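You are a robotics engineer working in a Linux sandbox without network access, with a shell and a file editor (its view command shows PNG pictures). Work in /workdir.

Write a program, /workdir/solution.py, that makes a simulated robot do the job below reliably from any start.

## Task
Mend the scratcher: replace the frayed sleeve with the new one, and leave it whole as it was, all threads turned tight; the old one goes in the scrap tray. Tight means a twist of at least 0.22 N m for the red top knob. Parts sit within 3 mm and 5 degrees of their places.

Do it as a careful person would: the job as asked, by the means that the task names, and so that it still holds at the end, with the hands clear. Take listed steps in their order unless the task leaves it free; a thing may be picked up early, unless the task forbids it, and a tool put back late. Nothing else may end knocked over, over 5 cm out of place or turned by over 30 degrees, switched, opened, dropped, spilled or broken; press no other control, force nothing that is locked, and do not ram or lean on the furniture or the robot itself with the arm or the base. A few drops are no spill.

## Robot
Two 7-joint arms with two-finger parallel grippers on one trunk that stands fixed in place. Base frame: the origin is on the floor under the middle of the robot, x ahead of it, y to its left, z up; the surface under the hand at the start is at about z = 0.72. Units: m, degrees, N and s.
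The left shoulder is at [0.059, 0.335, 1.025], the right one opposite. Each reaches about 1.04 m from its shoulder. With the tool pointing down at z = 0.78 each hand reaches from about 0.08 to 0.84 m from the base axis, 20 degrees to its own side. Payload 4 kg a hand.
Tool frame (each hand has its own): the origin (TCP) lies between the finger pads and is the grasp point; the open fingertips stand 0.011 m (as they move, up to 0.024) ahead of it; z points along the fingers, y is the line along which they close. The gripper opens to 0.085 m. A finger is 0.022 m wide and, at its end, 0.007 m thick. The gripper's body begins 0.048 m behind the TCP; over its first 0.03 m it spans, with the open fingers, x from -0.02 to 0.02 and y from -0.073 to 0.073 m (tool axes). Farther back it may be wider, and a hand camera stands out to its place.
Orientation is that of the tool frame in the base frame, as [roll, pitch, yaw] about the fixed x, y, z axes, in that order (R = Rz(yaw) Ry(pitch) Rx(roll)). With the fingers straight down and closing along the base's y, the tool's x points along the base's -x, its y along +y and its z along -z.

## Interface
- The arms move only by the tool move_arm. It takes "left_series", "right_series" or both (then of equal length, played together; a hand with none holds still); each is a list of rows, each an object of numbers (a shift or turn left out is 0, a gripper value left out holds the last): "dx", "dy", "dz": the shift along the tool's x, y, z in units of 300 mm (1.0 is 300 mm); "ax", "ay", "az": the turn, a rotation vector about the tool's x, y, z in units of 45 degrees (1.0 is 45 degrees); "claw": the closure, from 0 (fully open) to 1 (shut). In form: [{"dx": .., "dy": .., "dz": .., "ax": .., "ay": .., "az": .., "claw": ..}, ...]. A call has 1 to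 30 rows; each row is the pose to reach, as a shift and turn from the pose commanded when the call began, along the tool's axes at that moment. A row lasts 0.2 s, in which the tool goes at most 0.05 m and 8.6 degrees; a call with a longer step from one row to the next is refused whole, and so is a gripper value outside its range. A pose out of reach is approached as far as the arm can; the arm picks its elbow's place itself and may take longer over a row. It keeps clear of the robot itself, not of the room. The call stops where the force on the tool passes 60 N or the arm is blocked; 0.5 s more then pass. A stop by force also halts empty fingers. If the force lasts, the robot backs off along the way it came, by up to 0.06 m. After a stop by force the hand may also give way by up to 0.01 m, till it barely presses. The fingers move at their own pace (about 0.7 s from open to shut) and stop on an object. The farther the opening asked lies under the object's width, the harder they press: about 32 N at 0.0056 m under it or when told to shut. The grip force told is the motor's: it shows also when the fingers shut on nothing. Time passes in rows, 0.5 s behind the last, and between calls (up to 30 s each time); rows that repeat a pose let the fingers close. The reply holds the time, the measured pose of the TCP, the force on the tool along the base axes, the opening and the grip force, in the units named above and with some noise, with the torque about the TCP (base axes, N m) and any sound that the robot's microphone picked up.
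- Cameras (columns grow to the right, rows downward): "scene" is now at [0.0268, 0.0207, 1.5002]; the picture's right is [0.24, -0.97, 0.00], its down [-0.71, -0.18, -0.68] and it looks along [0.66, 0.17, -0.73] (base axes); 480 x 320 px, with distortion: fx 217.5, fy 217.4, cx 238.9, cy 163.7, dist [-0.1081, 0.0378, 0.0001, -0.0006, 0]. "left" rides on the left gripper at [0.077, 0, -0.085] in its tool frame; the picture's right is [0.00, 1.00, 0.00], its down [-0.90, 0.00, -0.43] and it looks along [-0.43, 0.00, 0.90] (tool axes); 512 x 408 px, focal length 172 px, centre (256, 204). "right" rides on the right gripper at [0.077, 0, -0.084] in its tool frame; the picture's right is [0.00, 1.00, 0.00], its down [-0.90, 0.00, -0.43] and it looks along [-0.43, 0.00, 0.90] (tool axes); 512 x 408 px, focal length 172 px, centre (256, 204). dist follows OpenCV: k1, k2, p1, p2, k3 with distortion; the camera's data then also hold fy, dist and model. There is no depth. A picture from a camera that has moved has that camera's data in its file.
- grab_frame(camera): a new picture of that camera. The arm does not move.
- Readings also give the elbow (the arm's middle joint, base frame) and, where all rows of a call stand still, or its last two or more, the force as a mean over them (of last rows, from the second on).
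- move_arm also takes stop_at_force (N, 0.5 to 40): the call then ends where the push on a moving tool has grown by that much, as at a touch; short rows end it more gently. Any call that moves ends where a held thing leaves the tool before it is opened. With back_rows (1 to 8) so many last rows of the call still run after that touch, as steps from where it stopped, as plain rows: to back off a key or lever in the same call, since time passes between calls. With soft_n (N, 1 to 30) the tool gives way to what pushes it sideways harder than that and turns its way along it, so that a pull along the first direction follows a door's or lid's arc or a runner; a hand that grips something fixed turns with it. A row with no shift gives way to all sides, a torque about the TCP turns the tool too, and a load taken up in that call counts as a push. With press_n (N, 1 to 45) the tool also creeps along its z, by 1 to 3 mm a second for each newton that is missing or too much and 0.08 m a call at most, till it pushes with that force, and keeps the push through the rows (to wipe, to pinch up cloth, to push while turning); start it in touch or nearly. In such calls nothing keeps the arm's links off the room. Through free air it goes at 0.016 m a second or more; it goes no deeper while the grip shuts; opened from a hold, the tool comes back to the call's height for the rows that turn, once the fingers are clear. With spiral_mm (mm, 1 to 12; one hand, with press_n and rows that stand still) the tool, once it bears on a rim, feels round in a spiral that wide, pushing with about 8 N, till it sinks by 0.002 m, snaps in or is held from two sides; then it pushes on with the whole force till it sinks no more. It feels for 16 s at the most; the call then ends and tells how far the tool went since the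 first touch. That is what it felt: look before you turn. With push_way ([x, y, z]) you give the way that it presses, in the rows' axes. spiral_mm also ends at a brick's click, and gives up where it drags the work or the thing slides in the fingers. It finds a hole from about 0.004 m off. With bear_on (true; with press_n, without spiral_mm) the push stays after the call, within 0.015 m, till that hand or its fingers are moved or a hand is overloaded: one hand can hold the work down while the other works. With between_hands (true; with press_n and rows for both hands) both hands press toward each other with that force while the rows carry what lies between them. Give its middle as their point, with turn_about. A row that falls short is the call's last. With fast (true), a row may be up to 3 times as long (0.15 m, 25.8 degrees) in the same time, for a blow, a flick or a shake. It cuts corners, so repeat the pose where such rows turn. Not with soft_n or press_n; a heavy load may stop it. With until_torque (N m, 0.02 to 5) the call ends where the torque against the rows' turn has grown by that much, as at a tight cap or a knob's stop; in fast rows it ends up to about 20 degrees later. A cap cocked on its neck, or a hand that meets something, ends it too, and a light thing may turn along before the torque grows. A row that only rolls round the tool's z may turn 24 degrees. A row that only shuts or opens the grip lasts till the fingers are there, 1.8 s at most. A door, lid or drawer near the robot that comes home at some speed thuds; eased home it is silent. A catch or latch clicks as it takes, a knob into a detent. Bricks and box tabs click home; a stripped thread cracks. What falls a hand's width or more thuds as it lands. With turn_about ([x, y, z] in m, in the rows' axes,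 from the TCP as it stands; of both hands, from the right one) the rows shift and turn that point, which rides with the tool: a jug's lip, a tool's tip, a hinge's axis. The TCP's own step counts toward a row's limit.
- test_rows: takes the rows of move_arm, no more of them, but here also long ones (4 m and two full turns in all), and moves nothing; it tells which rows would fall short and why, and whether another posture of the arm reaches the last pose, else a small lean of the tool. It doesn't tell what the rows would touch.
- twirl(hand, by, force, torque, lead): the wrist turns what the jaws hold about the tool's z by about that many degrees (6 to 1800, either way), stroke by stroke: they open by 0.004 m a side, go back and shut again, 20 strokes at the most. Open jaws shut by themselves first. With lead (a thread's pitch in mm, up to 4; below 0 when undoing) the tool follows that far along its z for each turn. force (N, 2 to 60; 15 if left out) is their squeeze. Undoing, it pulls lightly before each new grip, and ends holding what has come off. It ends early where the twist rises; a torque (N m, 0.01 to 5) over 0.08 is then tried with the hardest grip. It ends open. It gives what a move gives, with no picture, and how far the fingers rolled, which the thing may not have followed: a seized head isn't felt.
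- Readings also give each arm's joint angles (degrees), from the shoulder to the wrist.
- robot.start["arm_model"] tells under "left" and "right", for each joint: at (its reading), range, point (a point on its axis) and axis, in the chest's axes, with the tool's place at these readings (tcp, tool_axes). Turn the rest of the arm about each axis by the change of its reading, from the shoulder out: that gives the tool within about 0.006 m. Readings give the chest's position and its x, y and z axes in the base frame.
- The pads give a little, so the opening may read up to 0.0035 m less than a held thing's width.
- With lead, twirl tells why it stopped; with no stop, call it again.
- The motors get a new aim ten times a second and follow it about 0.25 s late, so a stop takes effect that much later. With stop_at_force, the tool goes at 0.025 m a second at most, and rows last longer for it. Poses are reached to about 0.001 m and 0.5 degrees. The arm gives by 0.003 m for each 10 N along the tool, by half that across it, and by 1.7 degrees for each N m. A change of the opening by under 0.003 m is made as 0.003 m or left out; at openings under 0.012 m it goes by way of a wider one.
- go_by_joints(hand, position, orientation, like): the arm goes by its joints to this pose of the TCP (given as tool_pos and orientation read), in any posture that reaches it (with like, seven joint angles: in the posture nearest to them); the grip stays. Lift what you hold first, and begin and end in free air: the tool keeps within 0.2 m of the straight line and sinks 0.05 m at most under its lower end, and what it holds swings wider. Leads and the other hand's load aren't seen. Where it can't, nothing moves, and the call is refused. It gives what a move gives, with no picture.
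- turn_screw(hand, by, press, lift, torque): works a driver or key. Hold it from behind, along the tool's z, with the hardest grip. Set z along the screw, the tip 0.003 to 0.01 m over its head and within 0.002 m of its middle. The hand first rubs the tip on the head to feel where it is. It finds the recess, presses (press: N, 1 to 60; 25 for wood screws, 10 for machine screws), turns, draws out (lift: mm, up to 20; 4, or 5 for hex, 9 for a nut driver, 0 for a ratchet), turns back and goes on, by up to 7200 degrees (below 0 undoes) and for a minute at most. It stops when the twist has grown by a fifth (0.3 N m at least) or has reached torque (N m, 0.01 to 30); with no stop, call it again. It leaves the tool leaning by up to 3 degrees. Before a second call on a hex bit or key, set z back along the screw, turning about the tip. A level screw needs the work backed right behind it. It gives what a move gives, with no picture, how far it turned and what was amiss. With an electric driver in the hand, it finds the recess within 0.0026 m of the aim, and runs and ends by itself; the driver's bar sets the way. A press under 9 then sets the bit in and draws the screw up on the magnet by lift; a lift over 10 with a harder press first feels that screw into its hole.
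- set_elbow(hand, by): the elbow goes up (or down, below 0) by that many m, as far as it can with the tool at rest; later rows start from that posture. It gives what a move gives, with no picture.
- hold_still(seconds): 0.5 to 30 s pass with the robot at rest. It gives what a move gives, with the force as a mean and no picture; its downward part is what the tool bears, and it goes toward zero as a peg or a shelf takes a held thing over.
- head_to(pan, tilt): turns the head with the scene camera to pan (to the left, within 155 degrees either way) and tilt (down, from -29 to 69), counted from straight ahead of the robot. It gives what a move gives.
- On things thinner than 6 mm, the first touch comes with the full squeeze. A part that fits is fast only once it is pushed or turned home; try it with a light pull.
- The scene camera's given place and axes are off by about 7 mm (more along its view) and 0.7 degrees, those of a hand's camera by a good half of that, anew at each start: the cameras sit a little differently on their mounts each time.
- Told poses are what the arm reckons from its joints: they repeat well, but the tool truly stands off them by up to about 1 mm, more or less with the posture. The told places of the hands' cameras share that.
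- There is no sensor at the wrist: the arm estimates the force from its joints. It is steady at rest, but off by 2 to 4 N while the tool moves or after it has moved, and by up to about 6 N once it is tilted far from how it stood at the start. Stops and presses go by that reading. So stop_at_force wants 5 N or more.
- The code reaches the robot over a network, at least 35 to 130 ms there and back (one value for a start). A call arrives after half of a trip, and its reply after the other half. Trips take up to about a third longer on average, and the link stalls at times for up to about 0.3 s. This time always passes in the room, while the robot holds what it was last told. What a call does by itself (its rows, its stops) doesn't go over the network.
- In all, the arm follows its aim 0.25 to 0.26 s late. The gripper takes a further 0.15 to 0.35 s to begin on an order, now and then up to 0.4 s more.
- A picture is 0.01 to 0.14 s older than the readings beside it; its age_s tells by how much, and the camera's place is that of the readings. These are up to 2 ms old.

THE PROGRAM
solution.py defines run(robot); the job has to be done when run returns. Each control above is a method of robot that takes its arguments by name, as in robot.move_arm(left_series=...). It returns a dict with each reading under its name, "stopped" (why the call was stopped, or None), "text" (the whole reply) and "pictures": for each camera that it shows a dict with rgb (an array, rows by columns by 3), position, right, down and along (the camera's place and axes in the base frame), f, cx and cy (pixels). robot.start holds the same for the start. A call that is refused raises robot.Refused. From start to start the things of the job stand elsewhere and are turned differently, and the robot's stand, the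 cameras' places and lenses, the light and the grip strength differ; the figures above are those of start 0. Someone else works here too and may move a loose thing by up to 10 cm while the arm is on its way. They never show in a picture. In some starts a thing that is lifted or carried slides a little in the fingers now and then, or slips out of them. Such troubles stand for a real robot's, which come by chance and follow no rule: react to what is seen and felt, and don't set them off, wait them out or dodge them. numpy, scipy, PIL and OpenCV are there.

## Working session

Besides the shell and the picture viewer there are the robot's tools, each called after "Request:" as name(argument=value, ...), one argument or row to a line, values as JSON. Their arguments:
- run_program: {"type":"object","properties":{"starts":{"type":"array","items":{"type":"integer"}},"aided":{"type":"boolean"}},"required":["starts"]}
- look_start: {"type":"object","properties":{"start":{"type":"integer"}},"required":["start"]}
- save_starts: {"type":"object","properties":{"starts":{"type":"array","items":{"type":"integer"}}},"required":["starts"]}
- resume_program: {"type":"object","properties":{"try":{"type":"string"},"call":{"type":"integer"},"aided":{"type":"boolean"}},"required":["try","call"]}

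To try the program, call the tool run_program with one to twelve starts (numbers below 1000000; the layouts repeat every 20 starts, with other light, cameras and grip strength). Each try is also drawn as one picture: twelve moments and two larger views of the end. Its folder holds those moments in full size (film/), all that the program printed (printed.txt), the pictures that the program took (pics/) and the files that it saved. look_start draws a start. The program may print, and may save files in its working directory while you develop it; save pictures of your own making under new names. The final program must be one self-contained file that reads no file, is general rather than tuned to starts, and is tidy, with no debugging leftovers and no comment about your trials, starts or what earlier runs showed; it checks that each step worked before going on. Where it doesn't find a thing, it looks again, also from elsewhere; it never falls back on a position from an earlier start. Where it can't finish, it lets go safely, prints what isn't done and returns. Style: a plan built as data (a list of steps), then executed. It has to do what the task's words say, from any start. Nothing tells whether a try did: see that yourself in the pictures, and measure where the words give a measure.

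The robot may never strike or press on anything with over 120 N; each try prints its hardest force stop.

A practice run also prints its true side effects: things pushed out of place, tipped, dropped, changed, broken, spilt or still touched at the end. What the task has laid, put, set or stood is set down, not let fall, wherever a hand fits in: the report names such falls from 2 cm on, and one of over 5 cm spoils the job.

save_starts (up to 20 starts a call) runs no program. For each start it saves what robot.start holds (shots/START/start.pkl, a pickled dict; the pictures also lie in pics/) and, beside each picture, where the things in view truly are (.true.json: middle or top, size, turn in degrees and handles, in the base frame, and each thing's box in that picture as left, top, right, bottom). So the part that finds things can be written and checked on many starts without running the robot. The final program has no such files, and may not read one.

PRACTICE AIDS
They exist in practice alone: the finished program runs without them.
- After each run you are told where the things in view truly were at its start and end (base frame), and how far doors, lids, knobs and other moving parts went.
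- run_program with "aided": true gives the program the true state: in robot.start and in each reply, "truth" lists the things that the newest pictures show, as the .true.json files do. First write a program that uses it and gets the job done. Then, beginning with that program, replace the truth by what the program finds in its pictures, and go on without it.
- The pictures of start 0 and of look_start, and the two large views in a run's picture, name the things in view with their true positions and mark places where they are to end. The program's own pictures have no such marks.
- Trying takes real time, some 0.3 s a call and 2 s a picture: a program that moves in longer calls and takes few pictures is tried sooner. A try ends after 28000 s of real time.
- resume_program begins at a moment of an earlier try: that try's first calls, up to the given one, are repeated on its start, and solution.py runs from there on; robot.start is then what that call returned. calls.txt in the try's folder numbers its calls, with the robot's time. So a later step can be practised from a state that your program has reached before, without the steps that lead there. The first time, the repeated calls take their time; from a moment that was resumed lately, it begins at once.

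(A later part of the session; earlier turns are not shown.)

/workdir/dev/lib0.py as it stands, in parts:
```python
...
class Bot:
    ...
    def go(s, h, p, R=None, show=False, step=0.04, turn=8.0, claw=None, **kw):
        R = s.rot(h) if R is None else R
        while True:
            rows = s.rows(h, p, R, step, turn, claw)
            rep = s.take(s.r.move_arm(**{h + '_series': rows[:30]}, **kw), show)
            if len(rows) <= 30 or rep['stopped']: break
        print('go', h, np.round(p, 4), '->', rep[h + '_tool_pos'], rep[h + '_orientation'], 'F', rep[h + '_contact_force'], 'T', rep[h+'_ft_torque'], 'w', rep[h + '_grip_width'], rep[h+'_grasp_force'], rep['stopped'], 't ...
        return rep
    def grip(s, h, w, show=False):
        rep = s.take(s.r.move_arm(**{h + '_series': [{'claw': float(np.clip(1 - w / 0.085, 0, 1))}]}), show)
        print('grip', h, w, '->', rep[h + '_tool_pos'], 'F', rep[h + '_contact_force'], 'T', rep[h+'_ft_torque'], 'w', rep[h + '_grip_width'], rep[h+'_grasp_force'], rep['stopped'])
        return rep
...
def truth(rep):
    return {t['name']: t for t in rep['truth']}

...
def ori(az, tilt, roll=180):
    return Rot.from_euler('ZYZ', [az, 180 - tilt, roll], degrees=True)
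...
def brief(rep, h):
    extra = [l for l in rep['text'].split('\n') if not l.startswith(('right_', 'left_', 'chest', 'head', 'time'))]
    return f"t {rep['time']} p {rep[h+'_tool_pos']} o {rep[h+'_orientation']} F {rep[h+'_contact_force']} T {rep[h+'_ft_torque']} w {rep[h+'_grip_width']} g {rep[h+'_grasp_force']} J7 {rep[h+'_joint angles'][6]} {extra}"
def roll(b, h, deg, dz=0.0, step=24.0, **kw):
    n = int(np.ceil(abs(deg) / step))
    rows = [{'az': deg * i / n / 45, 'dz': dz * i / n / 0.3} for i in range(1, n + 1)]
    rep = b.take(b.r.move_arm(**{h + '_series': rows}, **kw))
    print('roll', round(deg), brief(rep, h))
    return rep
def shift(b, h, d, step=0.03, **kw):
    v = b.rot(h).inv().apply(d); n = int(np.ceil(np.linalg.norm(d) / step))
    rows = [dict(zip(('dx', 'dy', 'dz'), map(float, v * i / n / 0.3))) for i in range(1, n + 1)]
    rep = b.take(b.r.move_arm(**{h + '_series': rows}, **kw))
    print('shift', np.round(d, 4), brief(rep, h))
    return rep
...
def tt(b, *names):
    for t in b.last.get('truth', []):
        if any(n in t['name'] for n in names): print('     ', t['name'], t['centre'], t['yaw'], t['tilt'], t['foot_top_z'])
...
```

```bash
cd /workdir; cut -c1-250 runs/008_start0/printed.txt | sed 's/\["left joints.*\]"//; s/left //' | grep -v 'scratcher base \[0.654, 0.107' | head -60
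```

```text
go [0.6  0.16 0.96] -> [0.5989, 0.1608, 0.9608] [180.0, -0.2, 0.3] F [1.6, 1.9, 1.0] T [-0.35, 0.17, -0.05] w 0.0461 30.4 None t 147.0
go [0.59 0.17 0.8 ] -> [0.5903, 0.1699, 0.7998] [180.0, -0.2, 0.3] F [0.1, 2.9, 1.7] T [-0.34, -0.05, -0.08] w 0.0461 31.0 None t 148.6
go [0.45 0.33 0.76] -> [0.45, 0.3308, 0.7611] [180.0, -0.3, 0.2] F [1.3, 1.3, 2.0] T [-0.27, 0.07, 0.03] w 0.0461 31.0 None t 150.4
shift [ 0.     0.    -0.025] t 152.7 p [0.4502, 0.3308, 0.7426] o [-179.9, -0.1, 0.2] F [1.6, 2.4, 2.7] T [-0.48, 0.16, 0.17] w 0.0461 g 30.2 J7 -38.3 , "stopped in row 8 (hand): 
grip 0.07 -> [0.4502, 0.3309, 0.7426] F [1.7, 2.3, 2.5] T [-0.47, 0.15, 0.17] w 0.0701 0.0 None
      red top knob [0.448, 0.331, 0.74] -44.0 0 [0.72, 0.759]
go [0.45 0.33 1.  ] -> [0.4499, 0.329, 1.0001] [180.0, -0.1, 0.0] F [1.2, -0.1, 0.0] T [-0.03, 0.08, 0.01] w 0.0701 0.0 None t 155.9
go [0.6192 0.179  1.    ] -> [0.6193, 0.179, 0.9993] [179.6, -59.8, -63.9] F [4.9, 2.1, 1.4] T [-0.03, 0.51, -0.62] w 0.0848 0.0 None t 158.8
go [0.6279 0.161  0.902 ] -> [0.6283, 0.1606, 0.902] [-179.5, -60.1, -64.7] F [4.6, 0.6, 3.2] T [0.23, 0.49, -0.51] w 0.0851 0.0 None t 160.2
go [0.654 0.107 0.892] -> [0.6545, 0.1073, 0.8916] [179.5, -59.8, -63.7] F [5.0, 1.5, 2.3] T [0.0, 0.4, -0.58] w 0.0851 0.0 None t 161.3
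go [0.654 0.107 0.892] -> [0.6536, 0.1073, 0.8925] [-179.7, -60.3, -64.4] F [4.4, 0.4, 0.6] T [-0.1, 0.31, -0.38] w 0.0851 0.2 None t 162.1
grip 0.045 -> [0.654, 0.1075, 0.8926] F [6.5, 1.0, 0.7] T [-0.13, 0.43, -0.52] w 0.0557 31.0 None
      blue sleeve [0.653, 0.107, 0.873] -98.0 0 [0.834, 0.912]
shift [0.  0.  0.1] t 165.1 p [0.6535, 0.1074, 0.9919] o [-179.9, -60.2, -64.4] F [6.1, 2.1, 1.2] T [0.04, 0.73, -0.69] w 0.0557 g 30.4 J7 51.1 ]
      blue sleeve [0.653, 0.106, 0.973] -98.0 0 [0.934, 1.012]
go [0.5836 0.1116 0.9919] -> [0.584, 0.1119, 0.9919] [-179.7, -60.2, -64.4] F [4.5, -0.3, 0.5] T [0.07, 0.46, -0.48] w 0.0557 30.5 None t 166.2
go [0.5542 0.1131 0.858 ] -> [0.5546, 0.1134, 0.8592] [-179.8, -60.2, -64.4] F [7.1, 0.9, 0.4] T [0.12, 0.59, -0.64] w 0.0557 30.1 None t 168.4
go [0.44  0.12  0.838] -> [0.4387, 0.1188, 0.8371] [-179.8, -60.0, -98.1] F [6.0, -3.0, 2.5] T [0.67, 0.36, -0.84] w 0.0557 30.3 None t 170.8
go [0.44  0.12  0.786] -> [0.4399, 0.1196, 0.7854] [179.9, -60.0, -97.9] F [5.3, -1.7, 2.0] T [0.38, 0.19, -0.62] w 0.0557 30.8 None t 171.8
shift [-0.    -0.    -0.015] t 173.4 p [0.4402, 0.1193, 0.7783] o [179.8, -59.9, -97.8] F [6.8, 0.0, 2.5] T [0.09, 0.36, -0.79] w 0.0557 g 30.4 J7 77.2 , "stopped in row 5 (hand):
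grip 0.085 -> [0.4402, 0.1193, 0.7783] F [6.9, -0.3, 2.0] T [0.09, 0.38, -0.8] w 0.0851 0.1 None
      blue sleeve [0.439, 0.119, 0.759] -131.0 0 [0.72, 0.798]
shift [0.   0.   0.06] t 176.0 p [0.4403, 0.1201, 0.8389] o [179.9, -59.8, -97.8] F [5.3, -1.6, 1.7] T [0.31, 0.23, -0.72] w 0.0851 g 0.1 J7 73.6 ]
shift [0.   0.   0.12] t 177.5 p [0.44, 0.1206, 0.9587] o [179.8, -59.8, -97.8] F [4.6, -2.7, 2.2] T [0.27, 0.31, -0.75] w 0.0851 g 0.0 J7 67.7 ]
go [0.6192 0.179  1.    ] -> [0.6203, 0.1788, 0.9995] [179.4, -59.9, -63.9] F [4.1, 1.2, 0.0] T [-0.21, 0.34, -0.34] w 0.0851 0.1 None t 179.2
go [0.6279 0.161  0.851 ] -> [0.6285, 0.1609, 0.8516] [-179.5, -60.1, -64.6] F [3.7, 0.0, 1.2] T [0.16, 0.34, -0.28] w 0.0851 0.1 None t 181.4
go [0.6514 0.1124 0.841 ] -> [0.6518, 0.1119, 0.841] [-179.5, -60.1, -64.6] F [3.7, -0.7, 0.9] T [-0.02, 0.33, -0.29] w 0.0851 0.0 None t 182.7
go [0.6514 0.1124 0.841 ] -> [0.6512, 0.113, 0.8407] [179.5, -60.0, -63.7] F [5.6, -0.6, 1.2] T [0.05, 0.47, -0.55] w 0.0851 0.0 None t 183.6
grip 0.045 -> [0.6512, 0.113, 0.8408] F [7.9, 1.3, 0.4] T [0.01, 0.41, -0.55] w 0.0595 32.3 None
      wooden collar [0.653, 0.106, 0.827] -97.0 0 [0.82, 0.834]
shift [0.    0.    0.114] t 187.2 p [0.6507, 0.1128, 0.9547] o [179.3, -59.9, -63.6] F [5.5, 1.2, 0.9] T [0.13, 0.35, -0.62] w 0.0595 g 31.8 J7 52.0 ]
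      wooden collar [0.653, 0.106, 0.941] -97.0 0 [0.934, 0.948]
go [0.5975 0.0674 0.9547] -> [0.5972, 0.0676, 0.9541] [179.6, -60.0, -63.7] F [5.2, 0.2, 0.4] T [0.02, 0.33, -0.47] w 0.0595 31.5 None t 188.4
go [0.5779 0.0421 0.821 ] -> [0.5782, 0.0418, 0.8221] [179.5, -60.0, -63.8] F [4.9, 0.7, 0.5] T [-0.1, 0.28, -0.49] w 0.0595 31.6 None t 190.6
go [ 0.4702 -0.044   0.801 ] -> [0.47, -0.0446, 0.8011] [179.5, -60.1, -91.5] F [7.3, -0.9, 1.9] T [0.13, 0.59, -0.77] w 0.0595 31.6 None t 192.2
go [ 0.4702 -0.044   0.749 ] -> [0.4724, -0.0458, 0.7517] [-179.4, -59.6, -92.5] F [9.9, -5.4, 7.9] T [0.78, 0.63, -1.14] w 0.0595 31.8 None t 193.3
shift [-0.    -0.    -0.015] t 194.5 p [0.4712, -0.0423, 0.746] o [179.6, -58.6, -91.7] F [2.8, 3.0, -5.0] T [-0.37, 0.18, -0.39] w 0.0595 g 31.3 J7 62.7 , "stopped in row 3 (hand
grip 0.085 -> [0.471, -0.0434, 0.7473] F [5.6, -0.5, 4.2] T [0.39, 0.32, -0.76] w 0.0851 0.0 None
      wooden collar [0.47, -0.051, 0.727] -121.0 0 [0.72, 0.734]
shift [0.   0.   0.06] t 198.2 p [0.4712, -0.0428, 0.8079] o [-179.7, -60.1, -92.2] F [5.8, -2.1, 2.3] T [0.37, 0.5, -0.66] w 0.0851 g 0.1 J7 60.0 ]
shift [0.   0.   0.12] t 200.5 p [0.4705, -0.043, 0.9273] o [-179.7, -60.2, -92.1] F [6.5, -0.2, 1.2] T [0.15, 0.41, -0.93] w 0.0851 g 0.1 J7 53.5 ]
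go [0.6192 0.179  1.    ] -> [0.6197, 0.178, 1.0005] [-179.7, -60.0, -64.4] F [4.0, -0.5, 3.6] T [0.3, 0.5, -0.38] w 0.0851 0.0 None t 202.7
go [0.6279 0.161  0.81  ] -> [0.6271, 0.1624, 0.8105] [-179.8, -59.9, -64.3] F [6.1, 0.2, 2.2] T [0.03, 0.54, -0.57] w 0.0851 0.2 None t 205.2
go [0.654 0.107 0.8  ] -> [0.6542, 0.1062, 0.7993] [179.9, -59.9, -64.4] F [5.0, 1.0, 1.6] T [0.03, 0.44, -0.5] w 0.0851 0.0 None t 206.4
go [0.654 0.107 0.8  ] -> [0.6534, 0.1076, 0.8006] [180.0, -59.9, -64.0] F [5.6, 1.0, 2.6] T [0.11, 0.6, -0.55] w 0.0851 0.1 None t 207.2
grip 0.045 -> [0.6539, 0.1079, 0.8006] F [5.3, 1.0, 2.2] T [0.09, 0.59, -0.54] w 0.0557 29.3 None
      frayed sleeve [0.653, 0.106, 0.781] -97.0 0 [0.742, 0.82]
shift [0.    0.    0.192] t 210.7 p [0.6535, 0.1085, 0.9931] o [180.0, -59.9, -63.9] F [5.7, -0.5, -0.2] T [0.03, 0.48, -0.54] w 0.0557 g 29.2 J7 47.3 ]
      frayed sleeve [0.653, 0.107, 0.973] -97.0 0 [0.934, 1.012]
go [0.6507 0.1784 0.9931] -> [0.6514, 0.179, 0.9927] [180.0, -60.0, -64.0] F [4.1, -1.1, -1.0] T [0.03, 0.22, -0.3] w 0.0557 30.2 None t 211.9
go [0.65   0.2069 0.858 ] -> [0.6501, 0.2056, 0.8568] [179.9, -60.1, -64.0] F [4.6, -0.3, 1.2] T [0.09, 0.39, -0.39] w 0.0557 29.3 None t 213.4
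go [0.64  0.46  0.842] -> [0.6398, 0.4591, 0.8429] [-179.9, -60.0, -33.4] F [4.2, 2.3, 1.6] T [-0.08, 0.48, -0.33] w 0.0557 29.7 None t 216.2
go [0.64 0.46 0.79] -> [0.6401, 0.4588, 0.7894] [-180.0, -60.0, -33.3] F [3.9, 0.9, 1.1] T [-0.05, 0.43, -0.2] w 0.0557 29.7 None t 217.4
shift [-0.    -0.    -0.015] t 219.0 p [0.6406, 0.4591, 0.7825] o [180.0, -60.0, -33.8] F [4.6, 3.2, 3.6] T [-0.08, 0.6, -0.41] w 0.0557 g 29.7 J7 62.1 , "stopped in row 5 (hand):
grip 0.085 -> [0.6391, 0.461, 0.7828] F [4.3, 2.9, 4.2] T [0.01, 0.68, -0.38] w 0.0851 0.0 None
      frayed sleeve [0.641, 0.457, 0.763] -67.0 0 [0.724, 0.802]
shift [0.   0.   0.06] t 222.1 p [0.6394, 0.46, 0.8434] o [-179.9, -59.9, -33.9] F [2.0, 2.3, 1.6] T [-0.24, 0.31, -0.39] w 0.0851 g 0.0 J7 58.4 ]
shift [0.   0.   0.12] t 223.6 p [0.64, 0.4606, 0.9633] o [179.9, -59.8, -33.5] F [5.5, 2.8, -0.2] T [-0.25, 0.27, -0.55] w 0.0851 g 0.1 J7 52.1 ]
go [0.6409 0.134  0.93  ] -> [0.6399, 0.1331, 0.9294] [179.7, -60.2, -64.3] F [4.9, 0.3, -1.6] T [-0.28, 0.26, -0.48] w 0.0851 0.1 None t 226.2
go [0.654 0.107 0.9  ] -> [0.6554, 0.1083, 0.9005] [180.0, -60.2, -63.8] F [4.1, 0.8, 0.0] T [-0.16, 0.37, -0.42] w 0.0851 0.2 None t 227.4
```

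```bash
cd /workdir; cat > dev/mont.py <<'EOF'
import cv2,numpy as np,sys
d=sys.argv[1]; cols=int(sys.argv[2]); sc=float(sys.argv[3]); names=sys.argv[4:]
ims=[]
for n in names:
    im=cv2.imread(f'{d}/{n}' if n.endswith('png') else f'{d}/{n}.png')
    c=np.zeros((408,512,3),np.uint8); h,w=min(408,im.shape[0]),min(512,im.shape[1]); c[:h,:w]=im[:h,:w]
    cv2.putText(c,n,(5,18),0,0.6,(0,255,255),2); ims.append(c)
while len(ims)%cols: ims.append(ims[0]*0)
m=np.vstack([np.hstack(ims[i:i+cols]) for i in range(0,len(ims),cols)])
cv2.imwrite('/workdir/pics/a.png',cv2.resize(m,None,fx=sc,fy=sc,interpolation=cv2.INTER_CUBIC if sc>1 else cv2.INTER_AREA))
EOF
python3 dev/mont.py runs/008_start0 3 1 blue_far blue_at blue_up collar_pre collar_at collar_up frayed_up post0 post1; python3 -c "
import pickle
for n in ['frayed_up','frayed_set','frayed_set2','post0','post1','scene']:
    r=pickle.load(open(f'runs/008_start0/{n}.pkl','rb')); print(n,r['time'],[t['centre'] for t in r['truth'] if 'base' in t['name']])"
```

```text
Traceback (most recent call last):
  File "<string>", line 4, in <module>
    r=pickle.load(open(f'runs/008_start0/{n}.pkl','rb')); print(n,r['time'],[t['centre'] for t in r['truth'] if 'base' in t['name']])
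                                                                  ~^^^^^^^^
KeyError: 'time'
```

View /workdir/pics/a.png

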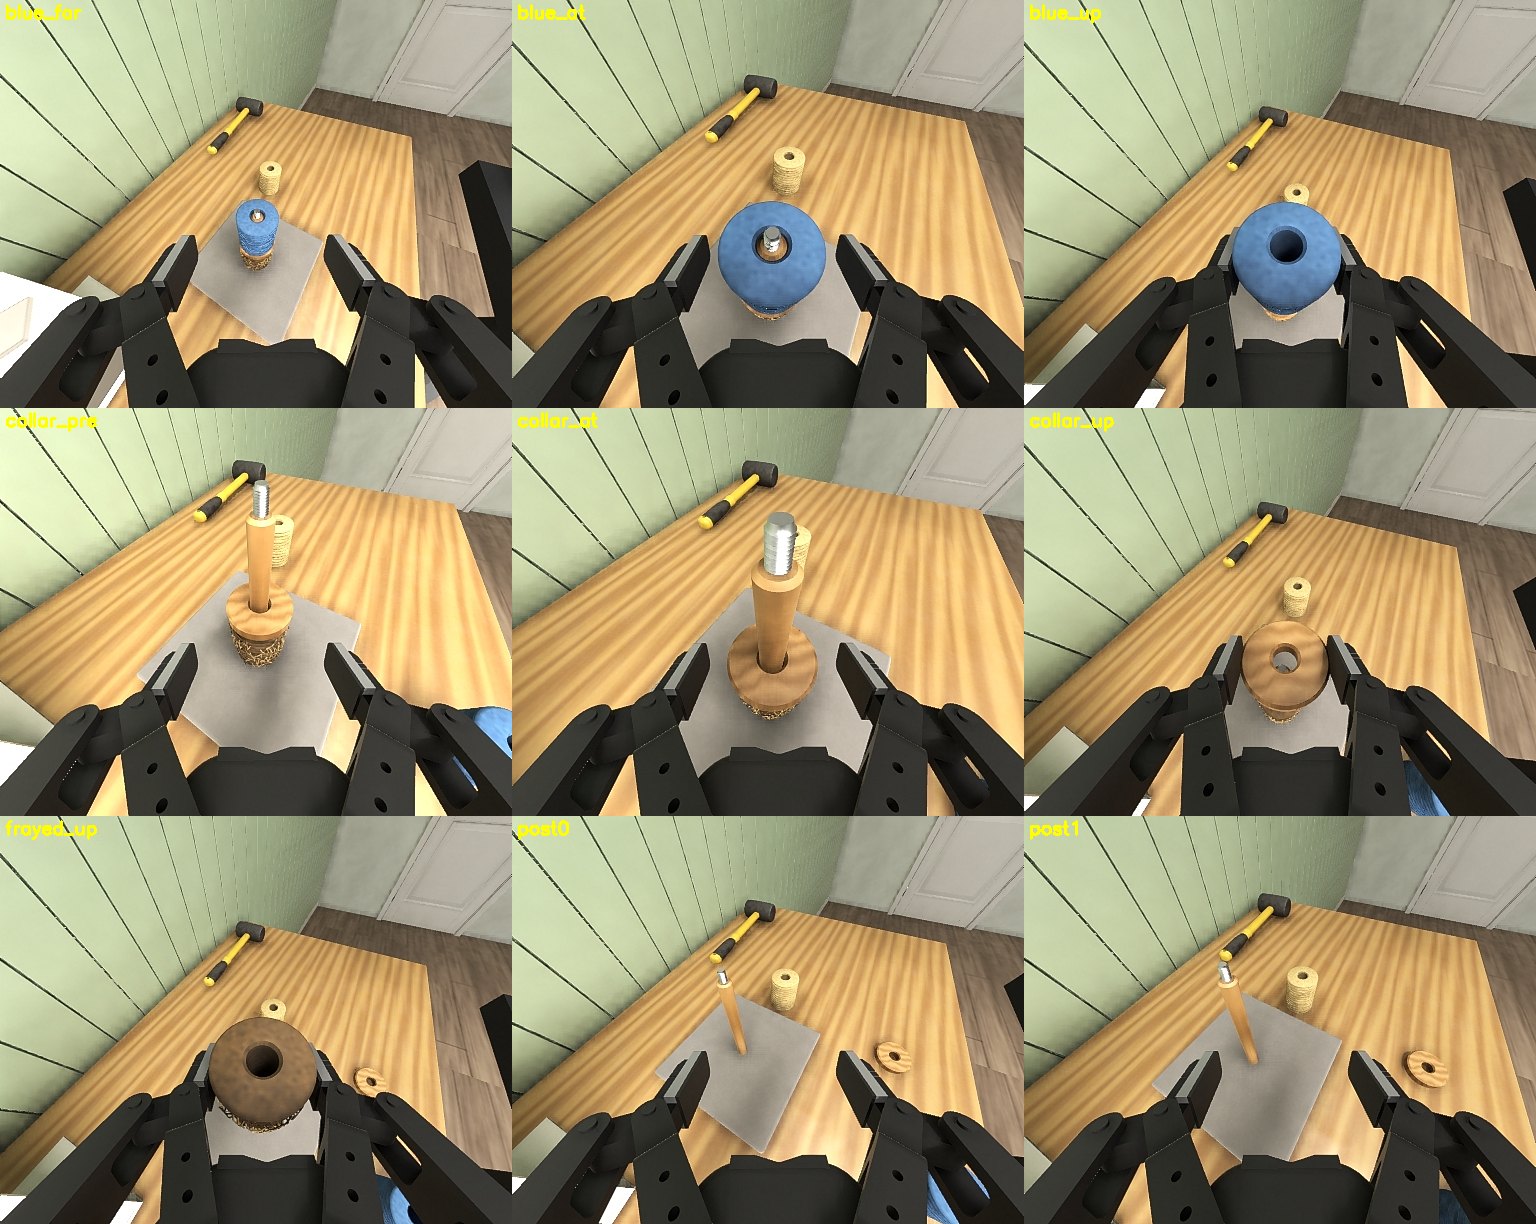

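```bash
cd /workdir; python3 -c "
import pickle
for n in ['frayed_up','frayed_set','frayed_set2','post0','post1','scene']:
    r=pickle.load(open(f'runs/008_start0/{n}.pkl','rb')); print(n,[(t['centre'],t['yaw']) for t in r['truth'] if 'base' in t['name']])
print(r.keys(), r['text'])"; tail -14 runs/008_start0/calls.txt | tr '\n' ';';  python3 dev/mont.py runs/008_start0 3 1 frayed_set frayed_set2 scene collar_set collar_set2 blue_set2
```

```text
frayed_up [([0.654, 0.107, 0.822], -96.0)]
frayed_set [([0.654, 0.107, 0.822], -96.0)]
frayed_set2 [([0.654, 0.107, 0.822], -96.0)]
post0 [([0.726, 0.063, 0.822], -95.0)]
post1 [([0.726, 0.063, 0.822], -95.0)]
scene [([0.726, 0.063, 0.822], -95.0)]
dict_keys(['stopped', 'text', 'taken', 'truth', 'pictures']) taken
124 216.2 s move_arm;125 217.4 s move_arm;126 219.0 s move_arm;127 221.0 s move_arm;128 221.1 s grab_frame;129 222.1 s move_arm;130 222.2 s grab_frame;131 223.6 s move_arm;132 226.2 s move_arm;133 226.4 s grab_frame;134 227.4 s move_arm;135 227.5 s grab_frame;136 228.9 s move_arm;137 229.0 s grab_frame;
```

View /workdir/pics/a.png

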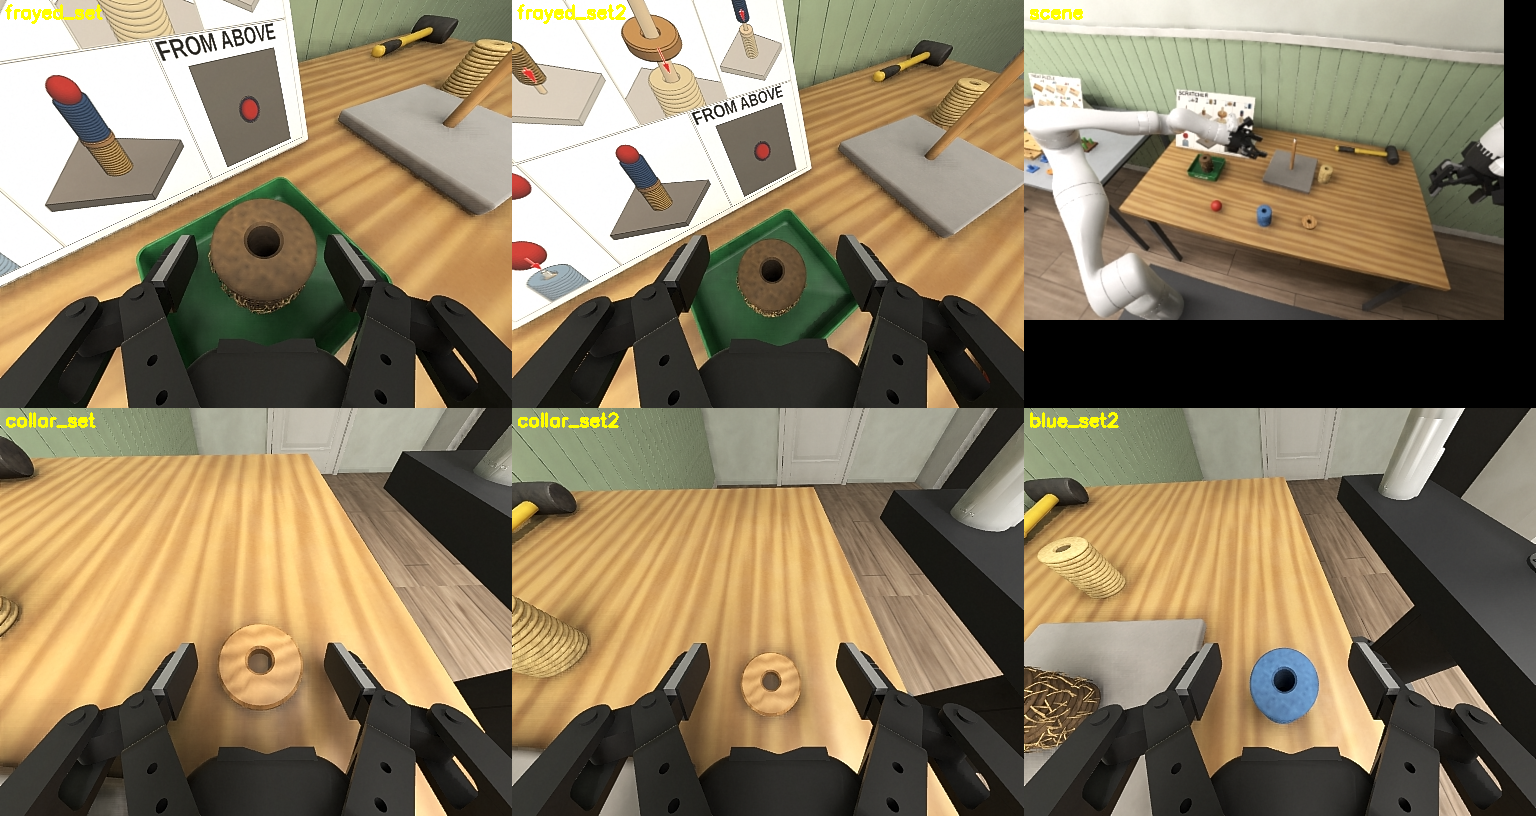

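```bash
cd /workdir/dev && sed -i "s/    extra = \[l for l in rep\['text'\].split('\\\\n') if not l.startswith(('right_', 'left_', 'chest', 'head', 'time'))\]/    extra = [l[:200] for l in rep['text'].split('\\\\n') if not l.startswith(('right', 'left', 'chest', 'head', 'time'))]/" lib0.py && grep -n "extra =" lib0.py && cat > e7.py <<'EOF'
def run(robot):
    b = Bot(robot); h = 'left'; c = np.array([0.654, 0.107, 0]); Z = np.array([0, 0, 1.0])
    R = ori(0, 0)
    c0 = c + [0.002, 0, 0]
    for off in [(0, 0), (0.0015, 0), (-0.0015, 0), (0, 0.0025), (0.004, 0), (0, 0)]:
        b.go(h, c0 + [off[0], off[1], 0.951], R); b.go(h, c0 + [off[0], off[1], 0.951], R); tt(b, 'knob')
        shift(b, h, -Z * 0.014, step=0.001, stop_at_force=6); tt(b, 'knob')
    roll(b, h, -120); tt(b, 'knob')
    for k in range(8):
        r = roll(b, h, 300, until_torque=0.3, press_n=4) if k == 0 else roll(b, h, 300, until_torque=0.3)
        tt(b, 'knob', 'base')
        if r['stopped']: break
        b.grip(h, 0.06); roll(b, h, -300); shift(b, h, -Z * 0.001); b.grip(h, 0.04)
    b.grip(h, 0.06); roll(b, h, -90); b.grip(h, 0.04); print(brief(b.last, h))
    for k in range(25):
        roll(b, h, 2 if k < 12 else 5); tt(b, 'knob', 'base')
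    b.grip(h, 0.06); print(brief(b.last, h))
EOF
cat lib0.py e7.py > ../solution.py
```

```text
56:    extra = [l[:200] for l in rep['text'].split('\n') if not l.startswith(('right', 'left', 'chest', 'head', 'time'))]
```

Request:
resume_program(
  try="005_start0",
  call=65,
  aided=true,
)

```text
start 0: the program ran to its end; ended at 321 s after 88 calls; force stops 0; side effects: none; picture: runs/009_start0/film.png
truly, at the start (base frame, m): scratcher base middle [0.654, 0.107, 0.822], turned -96.0 degrees; new sleeve middle [0.711, -0.093, 0.759], turned 14.0 degrees; wooden collar middle [0.654, 0.107, 0.827], turned -96.0 degrees; blue sleeve middle [0.654, 0.107, 0.873], turned -96.0 degrees; red top knob middle [0.654, 0.107, 0.932], turned -96.0 degrees; frayed sleeve middle [0.654, 0.107, 0.781], turned -96.0 degrees; claw scrap top [0.64, 0.46, 0.724], turned -90.0 degrees
truly, at the end (base frame, m): scratcher base middle [0.652, 0.106, 0.822], turned -97.0 degrees; new sleeve middle [0.711, -0.093, 0.759], turned 14.0 degrees; wooden collar middle [0.652, 0.106, 0.827], turned -97.0 degrees; blue sleeve middle [0.652, 0.106, 0.873], turned -97.0 degrees; red top knob middle [0.953, 0.126, 0.74], turned 179.0 degrees; frayed sleeve middle [0.652, 0.106, 0.781], turned -97.0 degrees; claw scrap top [0.64, 0.46, 0.724], turned -90.0 degrees; scrap tray middle [0.64, 0.46, 0.737], turned -90.0 degrees
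179.9, 0.0, 135.3] F [0.1, 2.2, 3.0] T [-0.42, -0.14, 0.08] w 0.04 g 0.1 J7 -128.1 []
      scratcher base [0.652, 0.106, 0.822] -97.0 0 [0.72, 0.924]
      red top knob [0.953, 0.126, 0.74] 179.0 0 [0.72, 0.759]
roll 5 t 313.8 p [0.6551, 0.1058, 0.9373] o [-179.9, -0.1, 130.3] F [0.8, 2.3, 1.9] T [-0.49, 0.01, 0.01] w 0.04 g 0.1 J7 -123.2 []
      scratcher base [0.652, 0.106, 0.822] -97.0 0 [0.72, 0.924]
      red top knob [0.953, 0.126, 0.74] 179.0 0 [0.72, 0.759]
roll 5 t 314.6 p [0.6553, 0.1059, 0.9379] o [-180.0, 0.0, 125.0] F [0.5, 1.5, 2.3] T [-0.41, 0.03, 0.0] w 0.04 g 0.0 J7 -117.8 []
      scratcher base [0.652, 0.106, 0.822] -97.0 0 [0.72, 0.924]
      red top knob [0.953, 0.126, 0.74] 179.0 0 [0.72, 0.759]
roll 5 t 315.4 p [0.6551, 0.1061, 0.9374] o [-179.9, -0.1, 120.1] F [2.0, 2.5, 1.9] T [-0.48, 0.27, -0.02] w 0.04 g 0.1 J7 -113.0 []
      scratcher base [0.652, 0.106, 0.822] -97.0 0 [0.72, 0.924]
      red top knob [0.953, 0.126, 0.74] 179.0 0 [0.72, 0.759]
roll 5 t 316.3 p [0.655, 0.1058, 0.9375] o [-179.9, -0.1, 115.2] F [0.8, 2.4, 2.1] T [-0.38, 0.11, -0.03] w 0.04 g 0.2 J7 -108.3 []
      scratcher base [0.652, 0.106, 0.822] -97.0 0 [0.72, 0.924]
      red top knob [0.953, 0.126, 0.74] 179.0 0 [0.72, 0.759]
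roll 5 t 317.1 p [0.655, 0.1057, 0.9374] o [-179.9, -0.1, 110.3] F [0.3, 1.7, 2.1] T [-0.19, -0.03, 0.0] w 0.04 g 0.1 J7 -103.5 []
      scratcher base [0.652, 0.106, 0.822] -97.0 0 [0.72, 0.924]
      red top knob [0.953, 0.126, 0.74] 179.0 0 [0.72, 0.759]
roll 5 t 317.9 p [0.655, 0.1058, 0.9381] o [-179.9, -0.1, 105.3] F [1.4, 2.9, 0.7] T [-0.47, 0.21, -0.05] w 0.04 g 0.0 J7 -98.7 []
      scratcher base [0.652, 0.106, 0.822] -97.0 0 [0.72, 0.924]
      red top knob [0.953, 0.126, 0.74] 179.0 0 [0.72, 0.759]
roll 5 t 318.7 p [0.6552, 0.1057, 0.9376] o [-179.8, -0.1, 100.4] F [1.7, 1.4, 1.4] T [-0.29, 0.24, 0.07] w 0.04 g 0.1 J7 -93.7 []
      scratcher base [0.652, 0.106, 0.822] -97.0 0 [0.72, 0.924]
      red top knob [0.953, 0.126, 0.74] 179.0 0 [0.72, 0.759]
roll 5 t 319.5 p [0.6552, 0.1063, 0.9372] o [-179.8, -0.1, 95.5] F [1.0, 0.0, 2.4] T [-0.08, 0.11, 0.1] w 0.04 g 0.0 J7 -88.9 []
      scratcher base [0.652, 0.106, 0.822] -97.0 0 [0.72, 0.924]
      red top knob [0.953, 0.126, 0.74] 179.0 0 [0.72, 0.759]
grip left 0.06 -> [0.6552, 0.1062, 0.9373] F [0.9, 0.0, 2.4] T [-0.1, 0.1, 0.11] w 0.0602 0.1 None
t 320.7 p [0.6552, 0.1062, 0.9373] o [-179.8, -0.1, 95.5] F [0.9, 0.0, 2.4] T [-0.1, 0.1, 0.11] w 0.0602 g 0.1 J7 -89.0 []
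```

```bash
cd /workdir; grep -v '^go\|^grip\|roll -300\|^shift \[-0.    -0.    -0.001' runs/009_start0/printed.txt | sed 's/the force on the tool changed.*//; s/ \[0.72, 0.924\]//;s/red top //; s/scratcher //' | tr '\n' '|' | sed 's/|      / >> /g' | tr '|' '\n' | cut -c1-270
```

```text
      knob [0.654, 0.106, 0.947] -45.0 1 [0.927, 0.967]
shift [-0.    -0.    -0.014] t 150.9 p [0.6563, 0.1069, 0.942] o [-179.8, 0.3, -0.1] F [0.0, 2.7, 2.2] T [-0.55, -0.23, -0.05] w 0.0461 g 30.8 J7 -33.0 ["stopped in row 13 (left hand):  >> knob [0.654, 0.107, 0.939] -45.0 0 [0.919, 0.959] >> knob [0.654, 0.108, 0.943] -
shift [-0.    -0.    -0.014] t 154.7 p [0.6563, 0.1067, 0.9423] o [-179.4, 0.8, -0.2] F [0.3, -0.3, 5.0] T [-0.25, -0.13, 0.02] w 0.0461 g 30.8 J7 -32.6 ["stopped in row 7 (left hand):  >> knob [0.654, 0.107, 0.939] -45.0 0 [0.919, 0.959] >> knob [0.651, 0.106, 0.946] -
shift [-0.    -0.    -0.014] t 159.7 p [0.6543, 0.1054, 0.9426] o [-179.8, 0.2, -0.2] F [0.5, 1.6, 2.0] T [-0.46, 0.03, 0.06] w 0.0461 g 30.7 J7 -33.0 ["stopped in row 14 (left hand):  >> knob [0.652, 0.106, 0.939] -44.0 0 [0.919, 0.959] >> knob [0.654, 0.109, 0.948] -4
shift [-0.    -0.    -0.014] t 164.0 p [0.6558, 0.1093, 0.9472] o [-180.0, -0.1, 0.3] F [0.2, 1.3, 3.2] T [-0.24, -0.04, 0.04] w 0.0461 g 30.3 J7 -33.0 ["stopped in row 10 (left hand):  >> knob [0.654, 0.109, 0.944] -44.0 1 [0.924, 0.964] >> knob [0.658, 0.108, 0.948] -
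shift [-0.    -0.    -0.014] t 168.2 p [0.66, 0.1075, 0.9472] o [180.0, 0.0, -0.2] F [0.5, -0.6, 2.7] T [-0.09, -0.02, -0.01] w 0.0461 g 31.3 J7 -32.0 ["stopped in row 10 (left hand):  >> knob [0.658, 0.108, 0.944] -45.0 1 [0.924, 0.964] >> knob [0.653, 0.106, 0.948] -4
shift [-0.    -0.    -0.014] t 172.3 p [0.6548, 0.1062, 0.9455] o [-180.0, 0.0, -0.2] F [0.7, 1.6, 1.6] T [-0.28, 0.02, 0.06] w 0.0461 g 30.9 J7 -32.6 ["stopped in row 10 (left hand):  >> knob [0.653, 0.106, 0.942] -45.0 0 [0.922, 0.962]
roll -120 t 174.5 p [0.6559, 0.1064, 0.9471] o [179.7, 0.1, 119.9] F [0.7, 3.4, 2.7] T [-0.53, 0.0, 0.12] w 0.0461 g 31.0 J7 -121.8 [] >> knob [0.656, 0.105, 0.944] 76.0 1 [0.924, 0.964]
roll 300 t 182.9 p [0.656, 0.1066, 0.9471] o [-179.8, 0.1, 179.5] F [-0.3, 0.0, 5.5] T [-0.3, -0.06, 0.08] w 0.0461 g 30.4 J7 155.7 [] >> base [0.652, 0.106, 0.822] -97.0 0 >> knob [0.656, 0.107, 0.944] 135.0 0 [0.924, 0.964]
roll 300 t 198.2 p [0.6558, 0.1064, 0.9453] o [-179.9, 0.1, 179.4] F [2.2, 1.6, 1.2] T [-0.31, 0.3, 0.13] w 0.04 g 0.1 J7 141.4 [] >> base [0.652, 0.106, 0.822] -97.0 0 >> knob [0.953, 0.126, 0.74] 179.0 0 [0.72, 0.759]
roll 300 t 212.2 p [0.656, 0.1066, 0.944] o [-179.9, 0.1, 179.7] F [2.5, 0.8, 2.0] T [-0.23, 0.39, 0.08] w 0.04 g 0.0 J7 141.1 [] >> base [0.652, 0.106, 0.822] -97.0 0 >> knob [0.953, 0.126, 0.74] 179.0 0 [0.72, 0.759]
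roll 300 t 226.4 p [0.6555, 0.1068, 0.9428] o [-179.8, 0.1, 179.7] F [-1.2, 1.1, -0.6] T [-0.38, -0.22, 0.14] w 0.04 g 0.1 J7 138.2 [] >> base [0.652, 0.106, 0.822] -97.0 0 >> knob [0.953, 0.126, 0.74] 179.0 0 [0.72, 0.759]
roll 300 t 240.5 p [0.6556, 0.1066, 0.941] o [-179.9, 0.2, 179.8] F [1.2, 2.0, 1.6] T [-0.42, 0.14, 0.15] w 0.04 g 0.1 J7 138.0 [] >> base [0.652, 0.106, 0.822] -97.0 0 >> knob [0.953, 0.126, 0.74] 179.0 0 [0.72, 0.759]
roll 300 t 254.7 p [0.6553, 0.1069, 0.9405] o [-179.8, 0.1, 179.6] F [1.1, 2.3, 1.8] T [-0.5, 0.03, 0.11] w 0.04 g 0.2 J7 137.6 [] >> base [0.652, 0.106, 0.822] -97.0 0 >> knob [0.953, 0.126, 0.74] 179.0 0 [0.72, 0.759]
roll 300 t 271.3 p [0.6555, 0.1071, 0.9398] o [-179.9, 0.2, 179.4] F [0.7, -1.0, 1.1] T [0.02, 0.06, -0.04] w 0.04 g 0.1 J7 137.3 [] >> base [0.652, 0.106, 0.822] -97.0 0 >> knob [0.953, 0.126, 0.74] 179.0 0 [0.72, 0.759]
roll 300 t 285.3 p [0.6554, 0.1067, 0.939] o [-179.9, 0.1, 179.4] F [1.5, 2.9, 3.1] T [-0.51, 0.13, -0.01] w 0.04 g 0.0 J7 137.6 [] >> base [0.652, 0.106, 0.822] -97.0 0 >> knob [0.953, 0.126, 0.74] 179.0 0 [0.72, 0.759]
roll -90 t 297.8 p [0.6556, 0.1066, 0.9381] o [-180.0, 0.2, -175.5] F [0.6, 2.1, 2.1] T [-0.4, 0.12, 0.13] w 0.0602 g 0.1 J7 -175.5 []
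t 299.0 p [0.6547, 0.1064, 0.938] o [-179.9, 0.1, -175.5] F [1.4, 2.7, 2.5] T [-0.45, 0.19, 0.13] w 0.04 g 0.1 J7 -175.3 []
roll 2 t 299.8 p [0.6558, 0.1066, 0.9373] o [-180.0, 0.1, -177.8] F [1.4, 2.2, 2.5] T [-0.42, 0.25, 0.03] w 0.04 g 0.0 J7 -173.3 [] >> base [0.652, 0.106, 0.822] -97.0 0 >> knob [0.953, 0.126, 0.74] 179.0 0 [0.72, 0.759]
roll 2 t 300.7 p [0.655, 0.1068, 0.9378] o [-179.9, 0.1, -179.6] F [2.0, 2.0, 2.5] T [-0.4, 0.35, 0.11] w 0.04 g 0.0 J7 -171.5 [] >> base [0.652, 0.106, 0.822] -97.0 0 >> knob [0.953, 0.126, 0.74] 179.0 0 [0.72, 0.759]
roll 2 t 301.6 p [0.6553, 0.1068, 0.9377] o [-179.9, 0.1, 178.4] F [1.5, 2.2, 3.6] T [-0.51, 0.26, 0.08] w 0.04 g 0.1 J7 -169.6 [] >> base [0.652, 0.106, 0.822] -97.0 0 >> knob [0.953, 0.126, 0.74] 179.0 0 [0.72, 0.759]
roll 2 t 302.4 p [0.6551, 0.1069, 0.9376] o [-179.9, 0.1, 176.2] F [0.9, 2.1, 2.2] T [-0.52, 0.16, 0.04] w 0.04 g 0.0 J7 -167.5 [] >> base [0.652, 0.106, 0.822] -97.0 0 >> knob [0.953, 0.126, 0.74] 179.0 0 [0.72, 0.759]
roll 2 t 303.2 p [0.6553, 0.1069, 0.938] o [-179.9, 0.1, 174.3] F [0.6, 2.3, 2.5] T [-0.51, 0.14, 0.09] w 0.04 g 0.0 J7 -165.9 [] >> base [0.652, 0.106, 0.822] -97.0 0 >> knob [0.953, 0.126, 0.74] 179.0 0 [0.72, 0.759]
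roll 2 t 304.0 p [0.6552, 0.1068, 0.938] o [180.0, 0.1, 172.5] F [0.6, 1.4, 1.9] T [-0.37, 0.13, 0.11] w 0.04 g 0.1 J7 -164.0 [] >> base [0.652, 0.106, 0.822] -97.0 0 >> knob [0.953, 0.126, 0.74] 179.0 0 [0.72, 0.759]
roll 2 t 304.9 p [0.6551, 0.1067, 0.9378] o [-179.9, 0.1, 170.2] F [0.9, 2.3, 2.0] T [-0.48, 0.11, 0.07] w 0.04 g 0.0 J7 -161.8 [] >> base [0.652, 0.106, 0.822] -97.0 0 >> knob [0.953, 0.126, 0.74] 179.0 0 [0.72, 0.759]
roll 2 t 305.7 p [0.6551, 0.1067, 0.9377] o [-179.9, 0.1, 168.3] F [1.5, 3.1, 2.6] T [-0.57, 0.15, 0.02] w 0.04 g 0.2 J7 -160.0 [] >> base [0.652, 0.106, 0.822] -97.0 0 >> knob [0.953, 0.126, 0.74] 179.0 0 [0.72, 0.759]
roll 2 t 306.5 p [0.6551, 0.1066, 0.9377] o [-179.9, 0.1, 166.3] F [1.0, 2.4, 2.6] T [-0.51, 0.1, 0.03] w 0.04 g 0.0 J7 -158.0 [] >> base [0.652, 0.106, 0.822] -97.0 0 >> knob [0.953, 0.126, 0.74] 179.0 0 [0.72, 0.759]
roll 2 t 307.3 p [0.6551, 0.1066, 0.9378] o [-179.9, 0.0, 164.5] F [2.0, 1.5, 3.7] T [-0.36, 0.2, -0.05] w 0.04 g 0.1 J7 -156.2 [] >> base [0.652, 0.106, 0.822] -97.0 0 >> knob [0.953, 0.126, 0.74] 179.0 0 [0.72, 0.759]
roll 2 t 308.1 p [0.655, 0.1067, 0.9377] o [-179.9, 0.0, 162.3] F [1.9, 0.7, 3.9] T [-0.22, 0.26, 0.05] w 0.04 g 0.0 J7 -154.0 [] >> base [0.652, 0.106, 0.822] -97.0 0 >> knob [0.953, 0.126, 0.74] 179.0 0 [0.72, 0.759]
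roll 2 t 308.9 p [0.655, 0.1067, 0.9377] o [-179.9, 0.0, 160.5] F [2.1, 0.6, 3.8] T [-0.24, 0.31, 0.07] w 0.04 g 0.0 J7 -152.2 [] >> base [0.652, 0.106, 0.822] -97.0 0 >> knob [0.953, 0.126, 0.74] 179.0 0 [0.72, 0.759]
roll 5 t 309.8 p [0.655, 0.1068, 0.9375] o [-180.0, 0.0, 155.2] F [1.3, 0.2, 0.4] T [-0.2, 0.13, 0.04] w 0.04 g 0.0 J7 -147.0 [] >> base [0.652, 0.106, 0.822] -97.0 0 >> knob [0.953, 0.126, 0.74] 179.0 0 [0.72, 0.759]
roll 5 t 310.6 p [0.6549, 0.1068, 0.9374] o [-179.9, 0.0, 150.5] F [1.4, -0.3, 2.7] T [-0.11, 0.18, -0.03] w 0.04 g 0.1 J7 -142.7 [] >> base [0.652, 0.106, 0.822] -97.0 0 >> knob [0.953, 0.126, 0.74] 179.0 0 [0.72, 0.759]
roll 5 t 311.4 p [0.655, 0.106, 0.9373] o [-180.0, 0.0, 145.1] F [0.1, 1.1, 3.0] T [-0.33, -0.04, 0.04] w 0.04 g 0.0 J7 -137.7 [] >> base [0.652, 0.106, 0.822] -97.0 0 >> knob [0.953, 0.126, 0.74] 179.0 0 [0.72, 0.759]
roll 5 t 312.2 p [0.6549, 0.1057, 0.9381] o [-179.9, 0.0, 140.3] F [-0.7, 1.3, 3.6] T [-0.28, -0.18, 0.02] w 0.04 g 0.0 J7 -133.0 [] >> base [0.652, 0.106, 0.822] -97.0 0 >> knob [0.953, 0.126, 0.74] 179.0 0 [0.72, 0.759]
roll 5 t 313.0 p [0.6552, 0.1061, 0.9378] o [-179.9, 0.0, 135.3] F [0.1, 2.2, 3.0] T [-0.42, -0.14, 0.08] w 0.04 g 0.1 J7 -128.1 [] >> base [0.652, 0.106, 0.822] -97.0 0 >> knob [0.953, 0.126, 0.74] 179.0 0 [0.72, 0.759]
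roll 5 t 313.8 p [0.6551, 0.1058, 0.9373] o [-179.9, -0.1, 130.3] F [0.8, 2.3, 1.9] T [-0.49, 0.01, 0.01] w 0.04 g 0.1 J7 -123.2 [] >> base [0.652, 0.106, 0.822] -97.0 0 >> knob [0.953, 0.126, 0.74] 179.0 0 [0.72, 0.759]
roll 5 t 314.6 p [0.6553, 0.1059, 0.9379] o [-180.0, 0.0, 125.0] F [0.5, 1.5, 2.3] T [-0.41, 0.03, 0.0] w 0.04 g 0.0 J7 -117.8 [] >> base [0.652, 0.106, 0.822] -97.0 0 >> knob [0.953, 0.126, 0.74] 179.0 0 [0.72, 0.759]
roll 5 t 315.4 p [0.6551, 0.1061, 0.9374] o [-179.9, -0.1, 120.1] F [2.0, 2.5, 1.9] T [-0.48, 0.27, -0.02] w 0.04 g 0.1 J7 -113.0 [] >> base [0.652, 0.106, 0.822] -97.0 0 >> knob [0.953, 0.126, 0.74] 179.0 0 [0.72, 0.759]
roll 5 t 316.3 p [0.655, 0.1058, 0.9375] o [-179.9, -0.1, 115.2] F [0.8, 2.4, 2.1] T [-0.38, 0.11, -0.03] w 0.04 g 0.2 J7 -108.3 [] >> base [0.652, 0.106, 0.822] -97.0 0 >> knob [0.953, 0.126, 0.74] 179.0 0 [0.72, 0.759]
roll 5 t 317.1 p [0.655, 0.1057, 0.9374] o [-179.9, -0.1, 110.3] F [0.3, 1.7, 2.1] T [-0.19, -0.03, 0.0] w 0.04 g 0.1 J7 -103.5 [] >> base [0.652, 0.106, 0.822] -97.0 0 >> knob [0.953, 0.126, 0.74] 179.0 0 [0.72, 0.759]
roll 5 t 317.9 p [0.655, 0.1058, 0.9381] o [-179.9, -0.1, 105.3] F [1.4, 2.9, 0.7] T [-0.47, 0.21, -0.05] w 0.04 g 0.0 J7 -98.7 [] >> base [0.652, 0.106, 0.822] -97.0 0 >> knob [0.953, 0.126, 0.74] 179.0 0 [0.72, 0.759]
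roll 5 t 318.7 p [0.6552, 0.1057, 0.9376] o [-179.8, -0.1, 100.4] F [1.7, 1.4, 1.4] T [-0.29, 0.24, 0.07] w 0.04 g 0.1 J7 -93.7 [] >> base [0.652, 0.106, 0.822] -97.0 0 >> knob [0.953, 0.126, 0.74] 179.0 0 [0.72, 0.759]
roll 5 t 319.5 p [0.6552, 0.1063, 0.9372] o [-179.8, -0.1, 95.5] F [1.0, 0.0, 2.4] T [-0.08, 0.11, 0.1] w 0.04 g 0.0 J7 -88.9 [] >> base [0.652, 0.106, 0.822] -97.0 0 >> knob [0.953, 0.126, 0.74] 179.0 0 [0.72, 0.759]
t 320.7 p [0.6552, 0.1062, 0.9373] o [-179.8, -0.1, 95.5] F [0.9, 0.0, 2.4] T [-0.1, 0.1, 0.11] w 0.0602 g 0.1 J7 -89.0 []
```

```bash
cd /workdir/dev && cat > e7.py <<'EOF'
def line(b, tag, h='left'):
    T = truth(b.last); k = T['red top knob']; s = T['scratcher base']; r = b.last
    ex = [l[:60] for l in r['text'].split('\n') if l.startswith(('stopped', 'heard', 'fingers', 'twist', 'torque'))]
    print('@', tag, 'yaw', r[h+'_orientation'][2], 'z', r[h+'_tool_pos'][2], 'Fz', r[h+'_contact_force'][2], 'Tz', r[h+'_ft_torque'][2], 'knob', k['foot_top_z'][0], k['yaw'], 'base', s['centre'][:2], s['yaw'], ex)
def run(robot):
    b = Bot(robot); h = 'left'; c = np.array([0.654, 0.107, 0]); Z = np.array([0, 0, 1.0])
    R = ori(0, 0)
    c0 = c + [0.002, 0, 0]
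    b.go(h, c0 + Z * 0.951, R); b.go(h, c0 + Z * 0.951, R)
    shift(b, h, -Z * 0.014, step=0.001, stop_at_force=6); line(b, 'seat')
    roll(b, h, 150, until_torque=0.3, press_n=5); line(b, 'first')
    for k in range(9):
        b.grip(h, 0.06); roll(b, h, -300); 
        b.go(h, c + Z * (0.9425 - 0.001 * k)); b.grip(h, 0.04)
        r = roll(b, h, 300, until_torque=0.25); line(b, 'stroke')
        if r['stopped']: break
    b.grip(h, 0.06); line(b, 'open'); roll(b, h, -(b.last['left_joint angles'][6] + 100)); b.grip(h, 0.04); line(b, 'shut')
    for k in range(20):
        roll(b, h, 2 if k < 12 else 5); line(b, 'step')
    b.grip(h, 0.06); line(b, 'open')
EOF
cat lib0.py e7.py | sed "s/^    print('roll'/    0 and print('roll'/; s/^    print('shift'/    0 and print('shift'/; s/^        print('g/        0 and print('g/" > ../solution.py
```

```text
(no output)
```

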